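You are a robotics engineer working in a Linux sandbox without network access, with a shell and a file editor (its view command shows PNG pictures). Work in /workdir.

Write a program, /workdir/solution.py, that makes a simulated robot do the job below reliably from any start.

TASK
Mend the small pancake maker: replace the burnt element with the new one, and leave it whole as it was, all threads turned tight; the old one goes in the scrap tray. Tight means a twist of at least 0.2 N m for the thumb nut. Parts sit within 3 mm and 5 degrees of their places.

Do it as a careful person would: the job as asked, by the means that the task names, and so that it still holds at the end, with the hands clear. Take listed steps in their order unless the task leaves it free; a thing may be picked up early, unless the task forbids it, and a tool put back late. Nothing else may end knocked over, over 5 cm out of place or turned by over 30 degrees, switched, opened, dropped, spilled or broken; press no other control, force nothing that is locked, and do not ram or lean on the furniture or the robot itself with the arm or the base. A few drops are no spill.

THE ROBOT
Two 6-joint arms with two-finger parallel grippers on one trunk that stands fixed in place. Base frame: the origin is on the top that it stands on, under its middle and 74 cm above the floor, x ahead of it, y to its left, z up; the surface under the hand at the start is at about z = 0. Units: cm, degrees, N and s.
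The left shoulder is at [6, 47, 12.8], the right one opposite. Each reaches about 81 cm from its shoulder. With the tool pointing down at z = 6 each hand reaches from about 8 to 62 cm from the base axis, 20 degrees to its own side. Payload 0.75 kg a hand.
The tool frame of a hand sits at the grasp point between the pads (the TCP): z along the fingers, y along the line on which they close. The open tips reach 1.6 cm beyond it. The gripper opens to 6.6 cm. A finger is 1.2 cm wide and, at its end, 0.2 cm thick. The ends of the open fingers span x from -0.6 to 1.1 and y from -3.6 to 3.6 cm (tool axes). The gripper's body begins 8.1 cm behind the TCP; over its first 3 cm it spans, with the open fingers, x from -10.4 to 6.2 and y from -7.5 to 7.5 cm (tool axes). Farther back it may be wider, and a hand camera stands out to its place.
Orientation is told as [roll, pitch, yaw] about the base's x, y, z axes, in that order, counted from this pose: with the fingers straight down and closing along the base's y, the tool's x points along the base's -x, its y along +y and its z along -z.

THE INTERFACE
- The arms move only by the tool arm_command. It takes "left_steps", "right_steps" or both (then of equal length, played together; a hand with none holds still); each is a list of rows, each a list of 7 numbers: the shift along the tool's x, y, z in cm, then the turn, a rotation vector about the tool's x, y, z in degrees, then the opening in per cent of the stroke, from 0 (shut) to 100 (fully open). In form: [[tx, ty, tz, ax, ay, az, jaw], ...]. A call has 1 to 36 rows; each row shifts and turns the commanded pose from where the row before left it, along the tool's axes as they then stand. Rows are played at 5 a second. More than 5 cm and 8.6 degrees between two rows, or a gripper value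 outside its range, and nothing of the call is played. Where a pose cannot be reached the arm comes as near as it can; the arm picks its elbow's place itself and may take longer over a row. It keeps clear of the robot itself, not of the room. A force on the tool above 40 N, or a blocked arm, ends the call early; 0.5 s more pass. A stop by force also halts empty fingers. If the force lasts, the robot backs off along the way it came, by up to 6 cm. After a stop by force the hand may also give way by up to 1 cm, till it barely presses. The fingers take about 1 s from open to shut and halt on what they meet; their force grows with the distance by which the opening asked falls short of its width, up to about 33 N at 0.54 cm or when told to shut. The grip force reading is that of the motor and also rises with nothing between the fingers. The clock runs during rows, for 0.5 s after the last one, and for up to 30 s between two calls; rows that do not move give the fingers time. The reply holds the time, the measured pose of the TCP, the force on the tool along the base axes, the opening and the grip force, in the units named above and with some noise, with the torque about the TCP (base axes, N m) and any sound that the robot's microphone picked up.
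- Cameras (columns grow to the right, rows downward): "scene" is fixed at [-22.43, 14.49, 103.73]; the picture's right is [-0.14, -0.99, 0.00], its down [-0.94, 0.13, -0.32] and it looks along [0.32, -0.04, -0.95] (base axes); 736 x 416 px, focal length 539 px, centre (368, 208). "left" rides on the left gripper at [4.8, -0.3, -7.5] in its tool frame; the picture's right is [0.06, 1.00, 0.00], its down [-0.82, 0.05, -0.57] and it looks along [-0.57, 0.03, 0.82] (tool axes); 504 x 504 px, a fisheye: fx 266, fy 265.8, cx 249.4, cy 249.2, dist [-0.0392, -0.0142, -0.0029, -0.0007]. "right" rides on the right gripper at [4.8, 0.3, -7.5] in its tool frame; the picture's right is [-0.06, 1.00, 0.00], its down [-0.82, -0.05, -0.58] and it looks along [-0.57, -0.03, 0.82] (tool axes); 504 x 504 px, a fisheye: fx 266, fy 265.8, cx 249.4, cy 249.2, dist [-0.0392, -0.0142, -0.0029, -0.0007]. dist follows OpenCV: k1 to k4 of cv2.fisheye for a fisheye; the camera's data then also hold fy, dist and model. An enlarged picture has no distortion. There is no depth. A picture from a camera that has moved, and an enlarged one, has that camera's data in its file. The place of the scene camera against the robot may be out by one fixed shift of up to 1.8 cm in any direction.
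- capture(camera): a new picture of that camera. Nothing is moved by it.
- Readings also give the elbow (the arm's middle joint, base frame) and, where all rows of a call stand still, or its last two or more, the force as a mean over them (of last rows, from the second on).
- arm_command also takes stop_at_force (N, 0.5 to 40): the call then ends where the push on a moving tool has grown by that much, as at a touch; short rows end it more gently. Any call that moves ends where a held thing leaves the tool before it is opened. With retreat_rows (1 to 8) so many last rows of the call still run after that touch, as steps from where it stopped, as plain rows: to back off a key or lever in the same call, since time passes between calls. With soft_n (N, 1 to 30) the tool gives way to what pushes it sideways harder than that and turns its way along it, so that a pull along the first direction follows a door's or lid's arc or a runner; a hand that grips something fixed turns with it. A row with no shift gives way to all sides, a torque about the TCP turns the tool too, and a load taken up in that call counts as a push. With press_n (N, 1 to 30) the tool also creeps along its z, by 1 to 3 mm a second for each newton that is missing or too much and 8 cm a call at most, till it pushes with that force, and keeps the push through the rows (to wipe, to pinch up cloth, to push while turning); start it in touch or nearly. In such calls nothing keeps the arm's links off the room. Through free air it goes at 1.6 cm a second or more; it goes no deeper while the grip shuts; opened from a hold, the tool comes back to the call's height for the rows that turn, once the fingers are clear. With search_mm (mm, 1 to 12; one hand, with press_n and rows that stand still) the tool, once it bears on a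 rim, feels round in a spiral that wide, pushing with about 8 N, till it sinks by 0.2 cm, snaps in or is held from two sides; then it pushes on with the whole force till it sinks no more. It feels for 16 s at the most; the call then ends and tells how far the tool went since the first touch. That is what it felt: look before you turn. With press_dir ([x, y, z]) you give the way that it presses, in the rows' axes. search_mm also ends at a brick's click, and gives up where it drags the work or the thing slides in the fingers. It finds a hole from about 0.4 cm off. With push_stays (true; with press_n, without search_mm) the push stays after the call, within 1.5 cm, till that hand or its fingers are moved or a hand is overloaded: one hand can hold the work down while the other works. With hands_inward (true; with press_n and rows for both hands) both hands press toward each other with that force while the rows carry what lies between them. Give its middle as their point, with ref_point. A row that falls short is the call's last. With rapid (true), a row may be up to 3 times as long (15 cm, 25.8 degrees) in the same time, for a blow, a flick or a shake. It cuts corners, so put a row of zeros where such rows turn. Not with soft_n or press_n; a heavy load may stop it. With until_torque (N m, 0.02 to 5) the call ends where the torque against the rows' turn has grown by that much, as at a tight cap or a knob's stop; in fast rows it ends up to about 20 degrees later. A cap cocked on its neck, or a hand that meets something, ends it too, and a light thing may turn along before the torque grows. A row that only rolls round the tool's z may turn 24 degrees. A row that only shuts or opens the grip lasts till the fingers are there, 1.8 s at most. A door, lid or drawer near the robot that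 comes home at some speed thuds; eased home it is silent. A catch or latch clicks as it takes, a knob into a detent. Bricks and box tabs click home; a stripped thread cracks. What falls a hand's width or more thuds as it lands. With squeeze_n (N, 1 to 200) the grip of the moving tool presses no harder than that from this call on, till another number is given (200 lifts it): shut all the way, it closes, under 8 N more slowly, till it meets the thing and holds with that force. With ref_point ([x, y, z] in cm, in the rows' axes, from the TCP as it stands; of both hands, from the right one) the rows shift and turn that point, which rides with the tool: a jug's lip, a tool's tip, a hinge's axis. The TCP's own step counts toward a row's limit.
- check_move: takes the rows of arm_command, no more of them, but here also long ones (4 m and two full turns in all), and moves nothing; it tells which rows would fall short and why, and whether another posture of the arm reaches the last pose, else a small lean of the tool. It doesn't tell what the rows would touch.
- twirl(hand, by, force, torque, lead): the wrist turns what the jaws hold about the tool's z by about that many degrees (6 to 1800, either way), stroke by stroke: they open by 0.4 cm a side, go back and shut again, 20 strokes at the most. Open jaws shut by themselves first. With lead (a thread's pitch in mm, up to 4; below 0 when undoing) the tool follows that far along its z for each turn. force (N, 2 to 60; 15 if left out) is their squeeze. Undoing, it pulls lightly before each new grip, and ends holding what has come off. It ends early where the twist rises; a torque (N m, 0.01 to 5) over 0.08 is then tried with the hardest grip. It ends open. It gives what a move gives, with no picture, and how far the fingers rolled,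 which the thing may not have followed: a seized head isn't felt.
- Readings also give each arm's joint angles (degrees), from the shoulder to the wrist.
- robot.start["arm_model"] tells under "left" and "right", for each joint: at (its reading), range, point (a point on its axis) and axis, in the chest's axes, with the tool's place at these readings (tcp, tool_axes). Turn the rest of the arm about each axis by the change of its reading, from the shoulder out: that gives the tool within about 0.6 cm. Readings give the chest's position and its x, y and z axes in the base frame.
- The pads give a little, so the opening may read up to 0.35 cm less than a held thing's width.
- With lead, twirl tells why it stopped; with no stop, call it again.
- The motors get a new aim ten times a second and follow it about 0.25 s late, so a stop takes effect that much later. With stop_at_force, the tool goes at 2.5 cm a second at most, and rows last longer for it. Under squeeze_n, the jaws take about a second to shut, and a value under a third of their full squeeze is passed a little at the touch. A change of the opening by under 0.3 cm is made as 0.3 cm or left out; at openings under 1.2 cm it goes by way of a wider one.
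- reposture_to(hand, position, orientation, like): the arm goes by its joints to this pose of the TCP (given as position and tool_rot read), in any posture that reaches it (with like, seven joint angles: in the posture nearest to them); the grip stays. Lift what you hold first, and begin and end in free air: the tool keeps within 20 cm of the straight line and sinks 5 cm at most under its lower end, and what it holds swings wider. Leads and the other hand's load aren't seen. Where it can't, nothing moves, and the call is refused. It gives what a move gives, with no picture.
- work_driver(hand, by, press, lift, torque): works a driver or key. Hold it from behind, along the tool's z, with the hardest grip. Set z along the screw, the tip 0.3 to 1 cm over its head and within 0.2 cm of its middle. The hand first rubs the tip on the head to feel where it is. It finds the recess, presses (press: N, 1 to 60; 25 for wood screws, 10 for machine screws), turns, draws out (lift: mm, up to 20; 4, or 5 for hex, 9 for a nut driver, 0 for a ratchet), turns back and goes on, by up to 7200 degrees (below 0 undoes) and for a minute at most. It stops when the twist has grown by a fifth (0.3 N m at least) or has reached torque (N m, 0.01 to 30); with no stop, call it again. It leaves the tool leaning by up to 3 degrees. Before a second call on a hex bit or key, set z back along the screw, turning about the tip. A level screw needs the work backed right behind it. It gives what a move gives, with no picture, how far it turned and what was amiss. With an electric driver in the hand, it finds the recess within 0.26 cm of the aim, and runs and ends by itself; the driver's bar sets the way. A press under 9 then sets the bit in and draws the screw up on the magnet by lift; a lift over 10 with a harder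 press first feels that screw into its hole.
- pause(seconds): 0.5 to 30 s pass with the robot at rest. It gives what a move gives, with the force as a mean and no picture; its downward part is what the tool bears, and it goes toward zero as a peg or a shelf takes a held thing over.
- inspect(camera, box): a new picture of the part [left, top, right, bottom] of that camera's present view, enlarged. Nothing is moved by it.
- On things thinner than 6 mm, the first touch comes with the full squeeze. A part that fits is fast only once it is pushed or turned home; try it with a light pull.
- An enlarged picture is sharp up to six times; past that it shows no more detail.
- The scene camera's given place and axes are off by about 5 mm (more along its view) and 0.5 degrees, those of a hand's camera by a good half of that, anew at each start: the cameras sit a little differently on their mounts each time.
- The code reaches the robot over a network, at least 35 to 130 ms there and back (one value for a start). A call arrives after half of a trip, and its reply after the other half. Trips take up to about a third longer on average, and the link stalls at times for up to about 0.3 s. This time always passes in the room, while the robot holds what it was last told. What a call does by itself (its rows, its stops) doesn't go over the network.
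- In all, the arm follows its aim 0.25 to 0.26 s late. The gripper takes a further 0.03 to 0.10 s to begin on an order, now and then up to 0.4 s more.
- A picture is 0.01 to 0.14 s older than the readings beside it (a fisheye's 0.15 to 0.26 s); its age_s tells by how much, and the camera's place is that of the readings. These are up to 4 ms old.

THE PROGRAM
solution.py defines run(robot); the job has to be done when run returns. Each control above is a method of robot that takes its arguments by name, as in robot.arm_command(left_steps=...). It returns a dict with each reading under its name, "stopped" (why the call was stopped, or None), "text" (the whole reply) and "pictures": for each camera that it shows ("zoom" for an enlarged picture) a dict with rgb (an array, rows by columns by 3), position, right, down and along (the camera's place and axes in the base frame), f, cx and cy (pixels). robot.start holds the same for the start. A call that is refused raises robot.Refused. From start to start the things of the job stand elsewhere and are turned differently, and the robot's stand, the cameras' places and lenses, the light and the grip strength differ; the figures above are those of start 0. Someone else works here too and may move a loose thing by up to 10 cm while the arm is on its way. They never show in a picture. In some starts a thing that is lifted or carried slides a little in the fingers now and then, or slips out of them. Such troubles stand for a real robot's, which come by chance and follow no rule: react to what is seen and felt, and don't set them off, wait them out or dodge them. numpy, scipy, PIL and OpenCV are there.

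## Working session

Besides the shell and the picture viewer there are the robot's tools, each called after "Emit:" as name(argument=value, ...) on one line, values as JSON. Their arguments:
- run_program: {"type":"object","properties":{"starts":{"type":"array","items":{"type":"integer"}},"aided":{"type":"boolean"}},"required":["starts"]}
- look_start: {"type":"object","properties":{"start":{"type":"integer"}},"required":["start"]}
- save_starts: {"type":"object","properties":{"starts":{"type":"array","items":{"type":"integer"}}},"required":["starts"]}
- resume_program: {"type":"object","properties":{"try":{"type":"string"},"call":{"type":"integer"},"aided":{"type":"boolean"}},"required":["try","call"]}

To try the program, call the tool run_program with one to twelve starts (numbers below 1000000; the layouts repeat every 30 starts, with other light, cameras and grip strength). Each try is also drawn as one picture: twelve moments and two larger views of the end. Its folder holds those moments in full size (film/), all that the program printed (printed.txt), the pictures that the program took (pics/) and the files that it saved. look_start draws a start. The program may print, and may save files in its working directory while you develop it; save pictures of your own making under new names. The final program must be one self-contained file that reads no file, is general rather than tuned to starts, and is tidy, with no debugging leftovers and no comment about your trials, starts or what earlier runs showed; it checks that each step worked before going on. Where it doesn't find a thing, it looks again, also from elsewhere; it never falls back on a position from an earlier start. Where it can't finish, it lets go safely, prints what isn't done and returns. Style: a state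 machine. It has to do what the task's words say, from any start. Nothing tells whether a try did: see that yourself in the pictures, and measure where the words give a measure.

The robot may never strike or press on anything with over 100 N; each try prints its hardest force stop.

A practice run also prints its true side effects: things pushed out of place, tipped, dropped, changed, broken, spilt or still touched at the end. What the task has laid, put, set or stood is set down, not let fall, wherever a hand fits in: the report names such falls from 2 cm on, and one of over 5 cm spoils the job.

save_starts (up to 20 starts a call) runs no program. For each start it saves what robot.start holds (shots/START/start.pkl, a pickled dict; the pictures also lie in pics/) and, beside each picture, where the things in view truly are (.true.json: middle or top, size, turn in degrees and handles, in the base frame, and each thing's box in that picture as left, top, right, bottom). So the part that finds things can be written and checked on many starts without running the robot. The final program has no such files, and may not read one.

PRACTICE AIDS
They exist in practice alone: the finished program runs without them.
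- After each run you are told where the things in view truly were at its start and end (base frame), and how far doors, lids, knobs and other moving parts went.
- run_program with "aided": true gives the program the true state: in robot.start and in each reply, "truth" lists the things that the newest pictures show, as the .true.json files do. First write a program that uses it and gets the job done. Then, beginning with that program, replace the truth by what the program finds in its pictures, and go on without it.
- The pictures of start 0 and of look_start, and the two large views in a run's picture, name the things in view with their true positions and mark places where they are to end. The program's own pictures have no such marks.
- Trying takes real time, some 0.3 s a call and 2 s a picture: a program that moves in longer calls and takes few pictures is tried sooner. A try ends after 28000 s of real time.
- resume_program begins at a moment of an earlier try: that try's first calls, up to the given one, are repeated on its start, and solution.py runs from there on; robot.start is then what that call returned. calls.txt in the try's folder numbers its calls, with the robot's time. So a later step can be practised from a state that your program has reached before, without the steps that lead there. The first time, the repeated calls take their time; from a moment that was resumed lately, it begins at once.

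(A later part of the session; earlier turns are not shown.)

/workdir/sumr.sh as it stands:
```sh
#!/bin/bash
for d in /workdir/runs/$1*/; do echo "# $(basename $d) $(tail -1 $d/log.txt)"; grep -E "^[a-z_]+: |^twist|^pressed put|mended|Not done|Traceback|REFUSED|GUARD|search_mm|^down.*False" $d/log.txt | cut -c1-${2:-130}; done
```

Emit:
run_program(starts=[101,127,140,145,102,139,123,128,120,121,124,126], aided=true)

```text
start 101: the program ran to its end; ended at 611 s after 335 calls; force stops 0; side effects: none; picture: runs/050_start101/film.png
truly, at the start (base frame, cm): well plate middle [17.0, 11.0, 4.2], turned -90.0 degrees; new element middle [4.9, -22.9, 1.3], turned -23.0 degrees; thumb nut middle [17.0, 21.4, 6.0], turned -90.0 degrees; thumb nut middle [17.0, 0.6, 6.0], turned -90.0 degrees; scrap tray top [27.0, -16.5, 0.4], turned -90.0 degrees; leaflet middle [44.9, 24.8, 13.3], turned -92.0 degrees; scrap tray middle [27.0, -16.5, 1.8], turned -90.0 degrees; small pancake maker middle [16.8, 11.0, 2.9], turned -90.0 degrees; card insert middle [9.5, -14.5, 1.4], turned -85.0 degrees
truly, at the end (base frame, cm): well plate middle [16.5, 10.8, 4.2], turned -92.0 degrees; thumb nut middle [16.9, 21.2, 6.0], turned -45.0 degrees; thumb nut middle [16.1, 0.5, 6.0], turned -50.0 degrees; burnt element middle [26.8, -16.9, 1.9], turned 30.0 degrees; scrap tray top [27.0, -16.5, 0.4], turned -90.0 degrees; scrap tray middle [27.0, -16.5, 1.8], turned -90.0 degrees; small pancake maker middle [16.3, 10.9, 2.9], turned -92.0 degrees; card insert middle [9.5, -14.5, 1.4], turned -85.0 degrees; leaflet middle [44.9, 24.8, 13.3], turned -92.0 degrees
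END 335

start 127: the program ran to its end; ended at 586 s after 321 calls; force stops 0; side effects: none; picture: runs/050_start127/film.png
truly, at the start (base frame, cm): well plate middle [17.0, 6.0, 4.2], turned -90.0 degrees; new element middle [4.4, -23.1, 2.1], turned -105.0 degrees; thumb nut middle [17.0, 16.4, 6.0], turned -90.0 degrees; thumb nut middle [17.0, -4.4, 6.0], turned -90.0 degrees; scrap tray top [27.0, -21.5, 0.4], turned -90.0 degrees; leaflet middle [42.9, 18.4, 13.3], turned -103.0 degrees; scrap tray middle [27.0, -21.5, 1.8], turned -90.0 degrees; small pancake maker middle [16.8, 6.0, 2.9], turned -90.0 degrees; card insert middle [4.6, -23.2, 1.4], turned -105.0 degrees
truly, at the end (base frame, cm): well plate middle [16.6, 5.9, 4.2], turned -90.0 degrees; thumb nut middle [16.6, 16.3, 6.0], turned -10.0 degrees; thumb nut middle [16.5, -4.5, 6.0], turned -51.0 degrees; burnt element middle [26.6, -21.8, 1.9], turned -90.0 degrees; scrap tray top [27.0, -21.5, 0.4], turned -90.0 degrees; scrap tray middle [27.0, -21.5, 1.8], turned -90.0 degrees; card insert middle [4.6, -23.2, 1.4], turned -105.0 degrees; leaflet middle [42.9, 18.4, 13.3], turned -103.0 degrees; small pancake maker middle [16.4, 5.9, 2.9], turned -90.0 degrees
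END 321

start 140: the program ran to its end; ended at 497 s after 297 calls; force stops 0; side effects: pm nut1 is still touched; picture: runs/050_start140/film.png
truly, at the start (base frame, cm): well plate middle [17.0, 11.0, 4.2], turned -90.0 degrees; new element middle [6.2, -18.4, 1.9], turned 20.0 degrees; thumb nut middle [17.0, 21.4, 6.0], turned -90.0 degrees; thumb nut middle [17.0, 0.6, 6.0], turned -90.0 degrees; scrap tray top [27.0, -16.5, 0.4], turned -90.0 degrees; leaflet middle [38.3, 23.3, 13.3], turned -92.0 degrees; scrap tray middle [27.0, -16.5, 1.8], turned -90.0 degrees; small pancake maker middle [16.8, 11.0, 2.9], turned -90.0 degrees; card insert middle [7.5, -16.4, 1.4], turned -97.0 degrees
truly, at the end (base frame, cm): well plate middle [16.7, 11.0, 4.2], turned -91.0 degrees; thumb nut middle [19.0, 0.4, 7.5], turned -25.0 degrees; burnt element middle [27.0, -17.1, 1.9], turned 0.0 degrees; scrap tray top [27.0, -16.5, 0.4], turned -90.0 degrees; small pancake maker middle [16.5, 11.1, 2.9], turned -91.0 degrees; scrap tray middle [27.0, -16.5, 1.8], turned -90.0 degrees; card insert middle [7.4, -16.4, 1.4], turned -97.0 degrees; leaflet middle [38.3, 23.3, 13.3], turned -92.0 degrees
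END 297

start 145: the program ran to its end; ended at 546 s after 313 calls; force stops 0; side effects: none; picture: runs/050_start145/film.png
truly, at the start (base frame, cm): well plate middle [22.0, 6.0, 4.2], turned -90.0 degrees; new element middle [2.8, -15.2, 2.1], turned -98.0 degrees; thumb nut middle [22.0, 16.4, 6.0], turned -90.0 degrees; thumb nut middle [22.0, -4.4, 6.0], turned -90.0 degrees; scrap tray top [32.0, -21.5, 0.4], turned -90.0 degrees; leaflet middle [46.5, 10.8, 13.3], turned -88.0 degrees; scrap tray middle [32.0, -21.5, 1.8], turned -90.0 degrees; small pancake maker middle [21.8, 6.0, 2.9], turned -90.0 degrees; card insert middle [3.0, -15.2, 1.4], turned -98.0 degrees
truly, at the end (base frame, cm): well plate middle [21.5, 5.9, 4.2], turned -90.0 degrees; thumb nut middle [21.6, 16.4, 6.0], turned -8.0 degrees; thumb nut middle [21.5, -4.4, 6.0], turned -51.0 degrees; burnt element middle [31.6, -21.8, 1.9], turned -89.0 degrees; scrap tray top [32.0, -21.5, 0.4], turned -90.0 degrees; scrap tray middle [32.0, -21.5, 1.8], turned -90.0 degrees; small pancake maker middle [21.3, 6.0, 2.9], turned -90.0 degrees; card insert middle [3.0, -15.2, 1.4], turned -98.0 degrees; leaflet middle [46.5, 10.8, 13.3], turned -88.0 degrees
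END 313

start 102: the program ran to its end; ended at 599 s after 326 calls; force stops 0; side effects: none; picture: runs/050_start102/film.png
truly, at the start (base frame, cm): well plate middle [32.0, 6.0, 4.2], turned -90.0 degrees; new element middle [15.2, -21.9, 1.5], turned 172.0 degrees; thumb nut middle [32.0, 16.4, 6.0], turned -90.0 degrees; thumb nut middle [32.0, -4.4, 6.0], turned -90.0 degrees; scrap tray top [42.0, -21.5, 0.4], turned -90.0 degrees; card insert middle [14.8, -12.8, 1.4], turned -94.0 degrees; small pancake maker middle [31.8, 6.0, 2.9], turned -90.0 degrees; scrap tray middle [42.0, -21.5, 1.8], turned -90.0 degrees; leaflet middle [55.2, 21.1, 13.3], turned -89.0 degrees
truly, at the end (base frame, cm): well plate middle [31.6, 5.9, 4.2], turned -89.0 degrees; thumb nut middle [31.5, 16.4, 6.0], turned -11.0 degrees; thumb nut middle [31.7, -4.4, 6.0], turned -5.0 degrees; burnt element middle [42.6, -21.5, 1.9], turned 90.0 degrees; scrap tray top [42.0, -21.5, 0.4], turned -90.0 degrees; card insert middle [14.8, -12.8, 1.4], turned -94.0 degrees; small pancake maker middle [31.4, 6.0, 2.9], turned -89.0 degrees; scrap tray middle [42.0, -21.5, 1.8], turned -90.0 degrees; leaflet middle [55.2, 21.1, 13.3], turned -89.0 degrees
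END 326

start 139: the program ran to its end; ended at 618 s after 336 calls; force stops 0; side effects: none; picture: runs/050_start139/film.png
truly, at the start (base frame, cm): well plate middle [17.0, 11.0, 4.2], turned -90.0 degrees; new element middle [-0.7, -15.5, 2.1], turned -95.0 degrees; thumb nut middle [17.0, 21.4, 6.0], turned -90.0 degrees; thumb nut middle [17.0, 0.6, 6.0], turned -90.0 degrees; scrap tray top [27.0, -16.5, 0.4], turned -90.0 degrees; leaflet middle [42.1, 26.8, 13.3], turned -94.0 degrees; scrap tray middle [27.0, -16.5, 1.8], turned -90.0 degrees; small pancake maker middle [16.8, 11.0, 2.9], turned -90.0 degrees; card insert middle [-0.5, -15.5, 1.4], turned -95.0 degrees
truly, at the end (base frame, cm): well plate middle [16.7, 11.2, 4.2], turned -93.0 degrees; thumb nut middle [17.1, 21.6, 6.0], turned -53.0 degrees; thumb nut middle [16.1, 0.8, 6.0], turned -47.0 degrees; burnt element middle [26.9, -16.9, 1.9], turned 0.0 degrees; scrap tray top [27.0, -16.5, 0.4], turned -90.0 degrees; scrap tray middle [27.0, -16.5, 1.8], turned -90.0 degrees; small pancake maker middle [16.4, 11.2, 2.9], turned -93.0 degrees; leaflet middle [42.1, 26.8, 13.3], turned -94.0 degrees; card insert middle [-0.5, -15.5, 1.4], turned -95.0 degrees
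END 336

start 123: the program ran to its end; ended at 534 s after 301 calls; force stops 0; side effects: none; picture: runs/050_start123/film.png
truly, at the start (base frame, cm): well plate middle [32.0, -4.0, 4.2], turned -90.0 degrees; new element middle [11.1, -28.5, 1.5], turned 171.0 degrees; thumb nut middle [32.0, 6.4, 6.0], turned -90.0 degrees; thumb nut middle [32.0, -14.4, 6.0], turned -90.0 degrees; scrap tray top [42.0, -31.5, 0.4], turned -90.0 degrees; small pancake maker middle [31.8, -4.0, 2.9], turned -90.0 degrees; scrap tray middle [42.0, -31.5, 1.8], turned -90.0 degrees; card insert middle [13.1, -19.1, 1.4], turned -61.0 degrees; leaflet middle [58.5, 12.5, 13.3], turned -100.0 degrees
truly, at the end (base frame, cm): well plate middle [31.4, -4.1, 4.2], turned -88.0 degrees; thumb nut middle [31.1, 6.3, 6.0], turned -7.0 degrees; thumb nut middle [31.7, -14.4, 6.0], turned -7.0 degrees; burnt element middle [41.9, -31.6, 1.9], turned -89.0 degrees; scrap tray top [42.0, -31.5, 0.4], turned -90.0 degrees; card insert middle [13.1, -19.1, 1.4], turned -61.0 degrees; scrap tray middle [42.0, -31.5, 1.8], turned -90.0 degrees; small pancake maker middle [31.2, -4.1, 2.9], turned -88.0 degrees; leaflet middle [58.5, 12.5, 13.3], turned -100.0 degrees
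END 301

start 128: the program ran to its end; ended at 580 s after 324 calls; force stops 1, the hardest at 41 N; side effects: none; picture: runs/050_start128/film.png
truly, at the start (base frame, cm): well plate middle [27.0, 1.0, 4.2], turned -90.0 degrees; new element middle [16.5, -25.7, 2.1], turned -91.0 degrees; thumb nut middle [27.0, 11.4, 6.0], turned -90.0 degrees; thumb nut middle [27.0, -9.4, 6.0], turned -90.0 degrees; scrap tray top [37.0, -26.5, 0.4], turned -90.0 degrees; small pancake maker middle [26.8, 1.0, 2.9], turned -90.0 degrees; leaflet middle [52.1, 16.7, 13.3], turned -102.0 degrees; scrap tray middle [37.0, -26.5, 1.8], turned -90.0 degrees; card insert middle [16.8, -25.8, 1.4], turned -91.0 degrees
truly, at the end (base frame, cm): well plate middle [26.4, 1.0, 4.2], turned -90.0 degrees; thumb nut middle [26.5, 11.4, 6.0], turned -10.0 degrees; thumb nut middle [26.4, -9.4, 6.0], turned -8.0 degrees; burnt element middle [37.7, -26.7, 1.9], turned 90.0 degrees; scrap tray top [37.0, -26.5, 0.4], turned -90.0 degrees; card insert middle [16.8, -25.6, 1.4], turned -91.0 degrees; scrap tray middle [37.0, -26.5, 1.8], turned -90.0 degrees; small pancake maker middle [26.3, 1.0, 2.9], turned -90.0 degrees; leaflet middle [52.1, 16.7, 13.3], turned -102.0 degrees
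END 324

start 120: the program ran to its end; ended at 585 s after 328 calls; force stops 0; side effects: none; picture: runs/050_start120/film.png
truly, at the start (base frame, cm): well plate middle [27.0, 11.0, 4.2], turned -90.0 degrees; new element middle [0.6, -13.9, 1.5], turned -58.0 degrees; thumb nut middle [27.0, 21.4, 6.0], turned -90.0 degrees; thumb nut middle [27.0, 0.6, 6.0], turned -90.0 degrees; scrap tray top [37.0, -16.5, 0.4], turned -90.0 degrees; small pancake maker middle [26.8, 11.0, 2.9], turned -90.0 degrees; leaflet middle [51.4, 27.4, 13.3], turned -91.0 degrees; card insert middle [20.0, -16.0, 1.4], turned -90.0 degrees; scrap tray middle [37.0, -16.5, 1.8], turned -90.0 degrees
truly, at the end (base frame, cm): well plate middle [26.7, 11.0, 4.2], turned -90.0 degrees; thumb nut middle [26.7, 21.4, 6.0], turned -3.0 degrees; thumb nut middle [26.5, 0.6, 6.0], turned -28.0 degrees; burnt element middle [37.2, -16.9, 1.9], turned 91.0 degrees; scrap tray top [37.0, -16.5, 0.4], turned -90.0 degrees; card insert middle [20.0, -16.0, 1.4], turned -90.0 degrees; small pancake maker middle [26.4, 11.0, 2.9], turned -90.0 degrees; scrap tray middle [37.0, -16.5, 1.8], turned -90.0 degrees; leaflet middle [51.4, 27.4, 13.3], turned -91.0 degrees
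END 328

start 121: the program ran to its end; ended at 636 s after 379 calls; force stops 0; side effects: none; picture: runs/050_start121/film.png
truly, at the start (base frame, cm): well plate middle [32.0, 6.0, 4.2], turned -90.0 degrees; new element middle [13.5, -8.8, 2.1], turned -107.0 degrees; thumb nut middle [32.0, 16.4, 6.0], turned -90.0 degrees; thumb nut middle [32.0, -4.4, 6.0], turned -90.0 degrees; scrap tray top [42.0, -21.5, 0.4], turned -90.0 degrees; small pancake maker middle [31.8, 6.0, 2.9], turned -90.0 degrees; scrap tray middle [42.0, -21.5, 1.8], turned -90.0 degrees; card insert middle [13.7, -8.8, 1.4], turned -107.0 degrees; leaflet middle [59.4, 13.5, 13.3], turned -82.0 degrees
truly, at the end (base frame, cm): well plate middle [31.7, 5.7, 4.2], turned -91.0 degrees; thumb nut middle [31.7, 16.2, 6.0], turned -10.0 degrees; thumb nut middle [31.6, -4.6, 6.0], turned -3.0 degrees; burnt element middle [41.4, -21.6, 1.9], turned -90.0 degrees; scrap tray top [42.0, -21.5, 0.4], turned -90.0 degrees; card insert middle [13.7, -8.7, 1.4], turned -107.0 degrees; small pancake maker middle [31.4, 5.8, 2.9], turned -90.0 degrees; scrap tray middle [42.0, -21.5, 1.8], turned -90.0 degrees; leaflet middle [59.4, 13.5, 13.3], turned -82.0 degrees
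END 379

start 124: the program ran to its end; ended at 562 s after 317 calls; force stops 0; side effects: none; picture: runs/050_start124/film.png
truly, at the start (base frame, cm): well plate middle [32.0, 6.0, 4.2], turned -90.0 degrees; new element middle [7.6, -18.4, 1.5], turned 153.0 degrees; thumb nut middle [32.0, 16.4, 6.0], turned -90.0 degrees; thumb nut middle [32.0, -4.4, 6.0], turned -90.0 degrees; scrap tray top [42.0, -21.5, 0.4], turned -90.0 degrees; card insert middle [25.0, -21.0, 1.4], turned -90.0 degrees; scrap tray middle [42.0, -21.5, 1.8], turned -90.0 degrees; small pancake maker middle [31.8, 6.0, 2.9], turned -90.0 degrees; leaflet middle [61.5, 16.7, 13.3], turned -90.0 degrees
truly, at the end (base frame, cm): well plate middle [31.6, 6.0, 4.2], turned -90.0 degrees; thumb nut middle [31.6, 16.5, 6.0], turned -10.0 degrees; thumb nut middle [31.5, -4.3, 6.0], turned -5.0 degrees; burnt element middle [42.3, -21.3, 1.9], turned 90.0 degrees; scrap tray top [42.0, -21.5, 0.4], turned -90.0 degrees; card insert middle [25.0, -21.0, 1.4], turned -90.0 degrees; small pancake maker middle [31.3, 6.1, 2.9], turned -90.0 degrees; scrap tray middle [42.0, -21.5, 1.8], turned -90.0 degrees; leaflet middle [61.5, 16.7, 13.3], turned -90.0 degrees
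END 317

start 126: the program ran to its end; ended at 601 s after 335 calls; force stops 0; side effects: none; picture: runs/050_start126/film.png
truly, at the start (base frame, cm): well plate middle [32.0, 6.0, 4.2], turned -90.0 degrees; new element middle [5.8, -16.4, 1.4], turned 167.0 degrees; thumb nut middle [32.0, 16.4, 6.0], turned -90.0 degrees; thumb nut middle [32.0, -4.4, 6.0], turned -90.0 degrees; scrap tray top [42.0, -21.5, 0.4], turned -90.0 degrees; small pancake maker middle [31.8, 6.0, 2.9], turned -90.0 degrees; scrap tray middle [42.0, -21.5, 1.8], turned -90.0 degrees; leaflet middle [56.0, 21.3, 13.3], turned -95.0 degrees; card insert middle [12.1, -14.6, 1.4], turned -88.0 degrees
truly, at the end (base frame, cm): well plate middle [31.5, 5.8, 4.2], turned -90.0 degrees; thumb nut middle [31.4, 16.3, 6.0], turned -10.0 degrees; thumb nut middle [31.5, -4.5, 6.0], turned 0.0 degrees; burnt element middle [41.2, -21.7, 1.9], turned -90.0 degrees; scrap tray top [42.0, -21.5, 0.4], turned -90.0 degrees; card insert middle [12.2, -14.4, 1.4], turned -89.0 degrees; small pancake maker middle [31.3, 5.9, 2.9], turned -90.0 degrees; scrap tray middle [42.0, -21.5, 1.8], turned -90.0 degrees; leaflet middle [56.0, 21.3, 13.3], turned -95.0 degrees
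END 335
```

```bash
cd /workdir; ./sumr.sh 050 | cut -c1-200 | head -120
```

```text
# 050_start101 END call 335 t 610.8 real 1041
down (1.0, 0.6) False [ 0.02 -0.06  1.12 -0.29  0.34  0.18] [-1.2  4.5 15.9]
   [146 289.3] arm_command 2 {'press_n': 8, 'search_mm': 3, 'press_dir': [0.21464681340554945, -0.014770652575345685, 0.9765800393
pressed put_plate_on heard: snap [array([-0.1, -0.4, -2.5]), array([ 0.5,  0.6, -0.3])]
twist left 126 0.34 {'left'}
twist right 130 0.41 {'left', 'right'}
The pancake maker is mended.
# 050_start102 END call 326 t 599.2 real 1099
down (1.0, 0.6) False [-0.04  0.12  1.16  0.54 -0.21 -0.03] [-3.1 -2.7  3.1]
plug_in: the pins do not go into the socket
down (1.0, 0.6) False [-0.06  0.03  1.37  0.08 -0.12  0.2 ] [-0.6 -0.2  4.8]
plug_in: the pins do not go into the socket
down (1.0, 0.6) False [ 0.02 -0.11  1.36 -0.17 -0.09  0.05] [-2.2 -5.9 -1.2]
   [150 306.6] arm_command 2 {'press_n': 8, 'search_mm': 3, 'press_dir': [-0.2179276805648852, -0.007748510320670321, 0.9759341610
down (0.3,) False [ 0.25 -0.12  0.95  0.51 -0.06 -0.27] [-3.1 -9.3 -1.7]
pressed put_plate_on heard: snap [array([ 0.4,  0.3, -2.5]), array([0.9, 0.8, 0. ])]
twist left 109 0.48 {'left'}
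twist right 98 0.41 {'left', 'right'}
The pancake maker is mended.
# 050_start120 END call 328 t 585.4 real 1002
pressed put_plate_on heard: snap [array([-0.7, -1.1, -0.7]), array([ 0.2,  0.1, -0.5])]
twist left 99 0.38 {'left'}
twist right 122 0.44 {'right', 'left'}
The pancake maker is mended.
# 050_start121 END call 379 t 635.9 real 1121
scrap_old: a move was stopped: stopped in row 7 (right hand): the held thing left the tool; the commanded pose is now the measured
down (1.0, 0.6) False [ 0.13  0.07  1.17 -0.3  -0.59  0.32] [-3.3  4.4 16.1]
   [151 282.6] arm_command 2 {'press_n': 8, 'search_mm': 3, 'press_dir': [0.1890252671019282, 0.005870388196375241, 0.981954676621
down (0.3,) False [-0.07 -0.04  0.78 -0.24  0.32  0.44] [-3.9  6.3 -0.3]
pressed put_plate_on heard: snap [array([ 0.4, -1.1, -3. ]), array([-0.1, -0.6, -0.5])]
put_plate_on: a move was stopped: stopped in row 7 (left hand): the held thing left the tool; the commanded pose is now the measur
put_plate_on: a move was stopped: stopped in row 8 (left hand): the held thing left the tool; the commanded pose is now the measur
twist left 105 0.41 {'left'}
twist right 96 0.4 {'right', 'left'}
The pancake maker is mended.
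# 050_start123 END call 301 t 533.5 real 907
pressed put_plate_on heard: snap [array([ 0. , -0.7, -0.3]), array([ 0. , -0.1, -2.2])]
twist left 93 0.41 {'left'}
twist right 93 0.43 {'right', 'left'}
The pancake maker is mended.
# 050_start124 END call 317 t 562.0 real 991
down (1.0, 0.6) False [-0.01  0.26  1.13  0.75 -0.84  0.25] [2.8 8.4 4. ]
   [126 245.9] arm_command 2 {'press_n': 8, 'search_mm': 3, 'press_dir': [-0.3922178723830355, -0.015136860245170865, 0.9197478002
pressed put_plate_on heard: snap [array([-1. , -0.8, -2.2]), array([-0.3, -0.1,  0.2])]
down (1.5, 1.2, 0.8) False [ 0.01 -0.09  1.86 -0.42 -0.29 -0.1 ] [ 0.3 -0.5 -2.3]
twist left 108 0.42 {'left'}
twist right 104 0.36 {'right', 'left'}
The pancake maker is mended.
# 050_start126 END call 335 t 601.0 real 1050
plug_in: a move was stopped: out of reach
down (1.0, 0.6) False [ 0.19  0.02  1.12 -0.23 -0.25  0.07] [-4.2  5.4  4.1]
   [133 267.3] arm_command 2 {'press_n': 8, 'search_mm': 3, 'press_dir': [0.20660788765093932, 0.003328178265996423, 0.97841816417
pressed put_plate_on heard: snap [array([ 0.3, -0.2, -3.2]), array([ 0.9,  0.3, -0.1])]
put_plate_on: a move was stopped: stopped in row 5 (left hand): the held thing left the tool; the commanded pose is now the measur
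put_plate_on: a move was stopped: stopped in row 5 (left hand): the held thing left the tool; the commanded pose is now the measur
twist left 108 0.46 {'left'}
twist right 96 0.38 {'left', 'right'}
The pancake maker is mended.
# 050_start127 END call 321 t 586.1 real 1068
pressed put_plate_on heard: snap [array([-0.4, -0.8, -2. ]), array([1.2, 1.2, 0. ])]
set_nuts_on: a thumb nut is not where it was
twist left 133 0.47 {'left'}
twist right 127 0.44 {'right', 'left'}
The pancake maker is mended.
# 050_start128 END call 324 t 579.9 real 969
down (1.0, 0.6) False [ 0.17  0.03  1.14  0.25 -0.23 -0.39] [-0.4 -3.3 10. ]
   [140 271.0] arm_command 2 {'press_n': 8, 'search_mm': 3, 'press_dir': [-0.024672377078095616, 0.004132229426447996, 0.999687050
down (0.3,) False [-0.04 -0.03  0.66 -0.16 -0.04  0.11] [-3.3 -7.5 -1.8]
pressed put_plate_on heard: snap [array([-0.7,  0.1, -0.3]), array([ 1.3,  2.9, -1.2])]
twist left 98 0.45 {'left'}
twist right 95 0.45 {'left', 'right'}
The pancake maker is mended.
# 050_start139 END call 336 t 618.1 real 1020
down (1.0, 0.6) False [ 0.12 -0.22  1.23 -0.63 -0.19 -0.1 ] [ 0.4  3.2 18. ]
   [142 287.9] arm_command 2 {'press_n': 8, 'search_mm': 3, 'press_dir': [0.01636722043496841, 0.010944276906890541, 0.99980614966
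down (0.3,) False [-0.01 -0.15  0.66 -0.36 -0.25 -0.06] [-1.7  3.9 -1.8]
pressed put_plate_on heard: snap [array([-0.4,  0.1, -2.4]), array([0.4, 0.5, 0.3])]
put_plate_on: a move was stopped: stopped in row 8 (left hand): the held thing left the tool; the commanded pose is now the measur
put_plate_on: a move was stopped: stopped in row 7 (left hand): the held thing left the tool; the commanded pose is now the measur
twist left 139 0.4 {'left'}
twist right 128 0.37 {'right', 'left'}
The pancake maker is mended.
# 050_start140 END call 297 t 497.1 real 910
fit_new: a move was stopped: out of reach
down (1.0, 0.6) False [ 0.04 -0.06  1.1  -0.24 -0.15  0.75] [ 0.9  3.1 14.8]
   [130 253.2] arm_command 2 {'press_n': 8, 'search_mm': 3, 'press_dir': [0.35686843343978164, -0.001312745646055701, 0.9341537335
down (0.3,) False [ 0.13 -0.42  0.6  -1.07  0.01 -0.35] [ 2.4 -6.8 -3.3]
pressed put_plate_on heard: snap [array([-0.4,  0.4, -2.5]), array([-0.1,  0. ,  0.5])]
set_nuts_on: a move was stopped: stopped in row 9 (left hand): the held thing left the tool; the commanded pose is now the measure
recover: a move was stopped: out of reach
recover: a move was stopped: out of reach
recover: a move was stopped: out of reach
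recover: a move was stopped: out of reach
recover: a move was stopped: out of reach
recover: a move was stopped: out of reach
# 050_start145 END call 313 t 546.4 real 948
pressed put_plate_on heard: snap [array([ 0.4,  0. , -1.6]), array([ 0.3,  1.7, -1. ])]
twist left 138 0.41 {'left'}
twist right 90 0.42 {'right', 'left'}
The pancake maker is mended.
```

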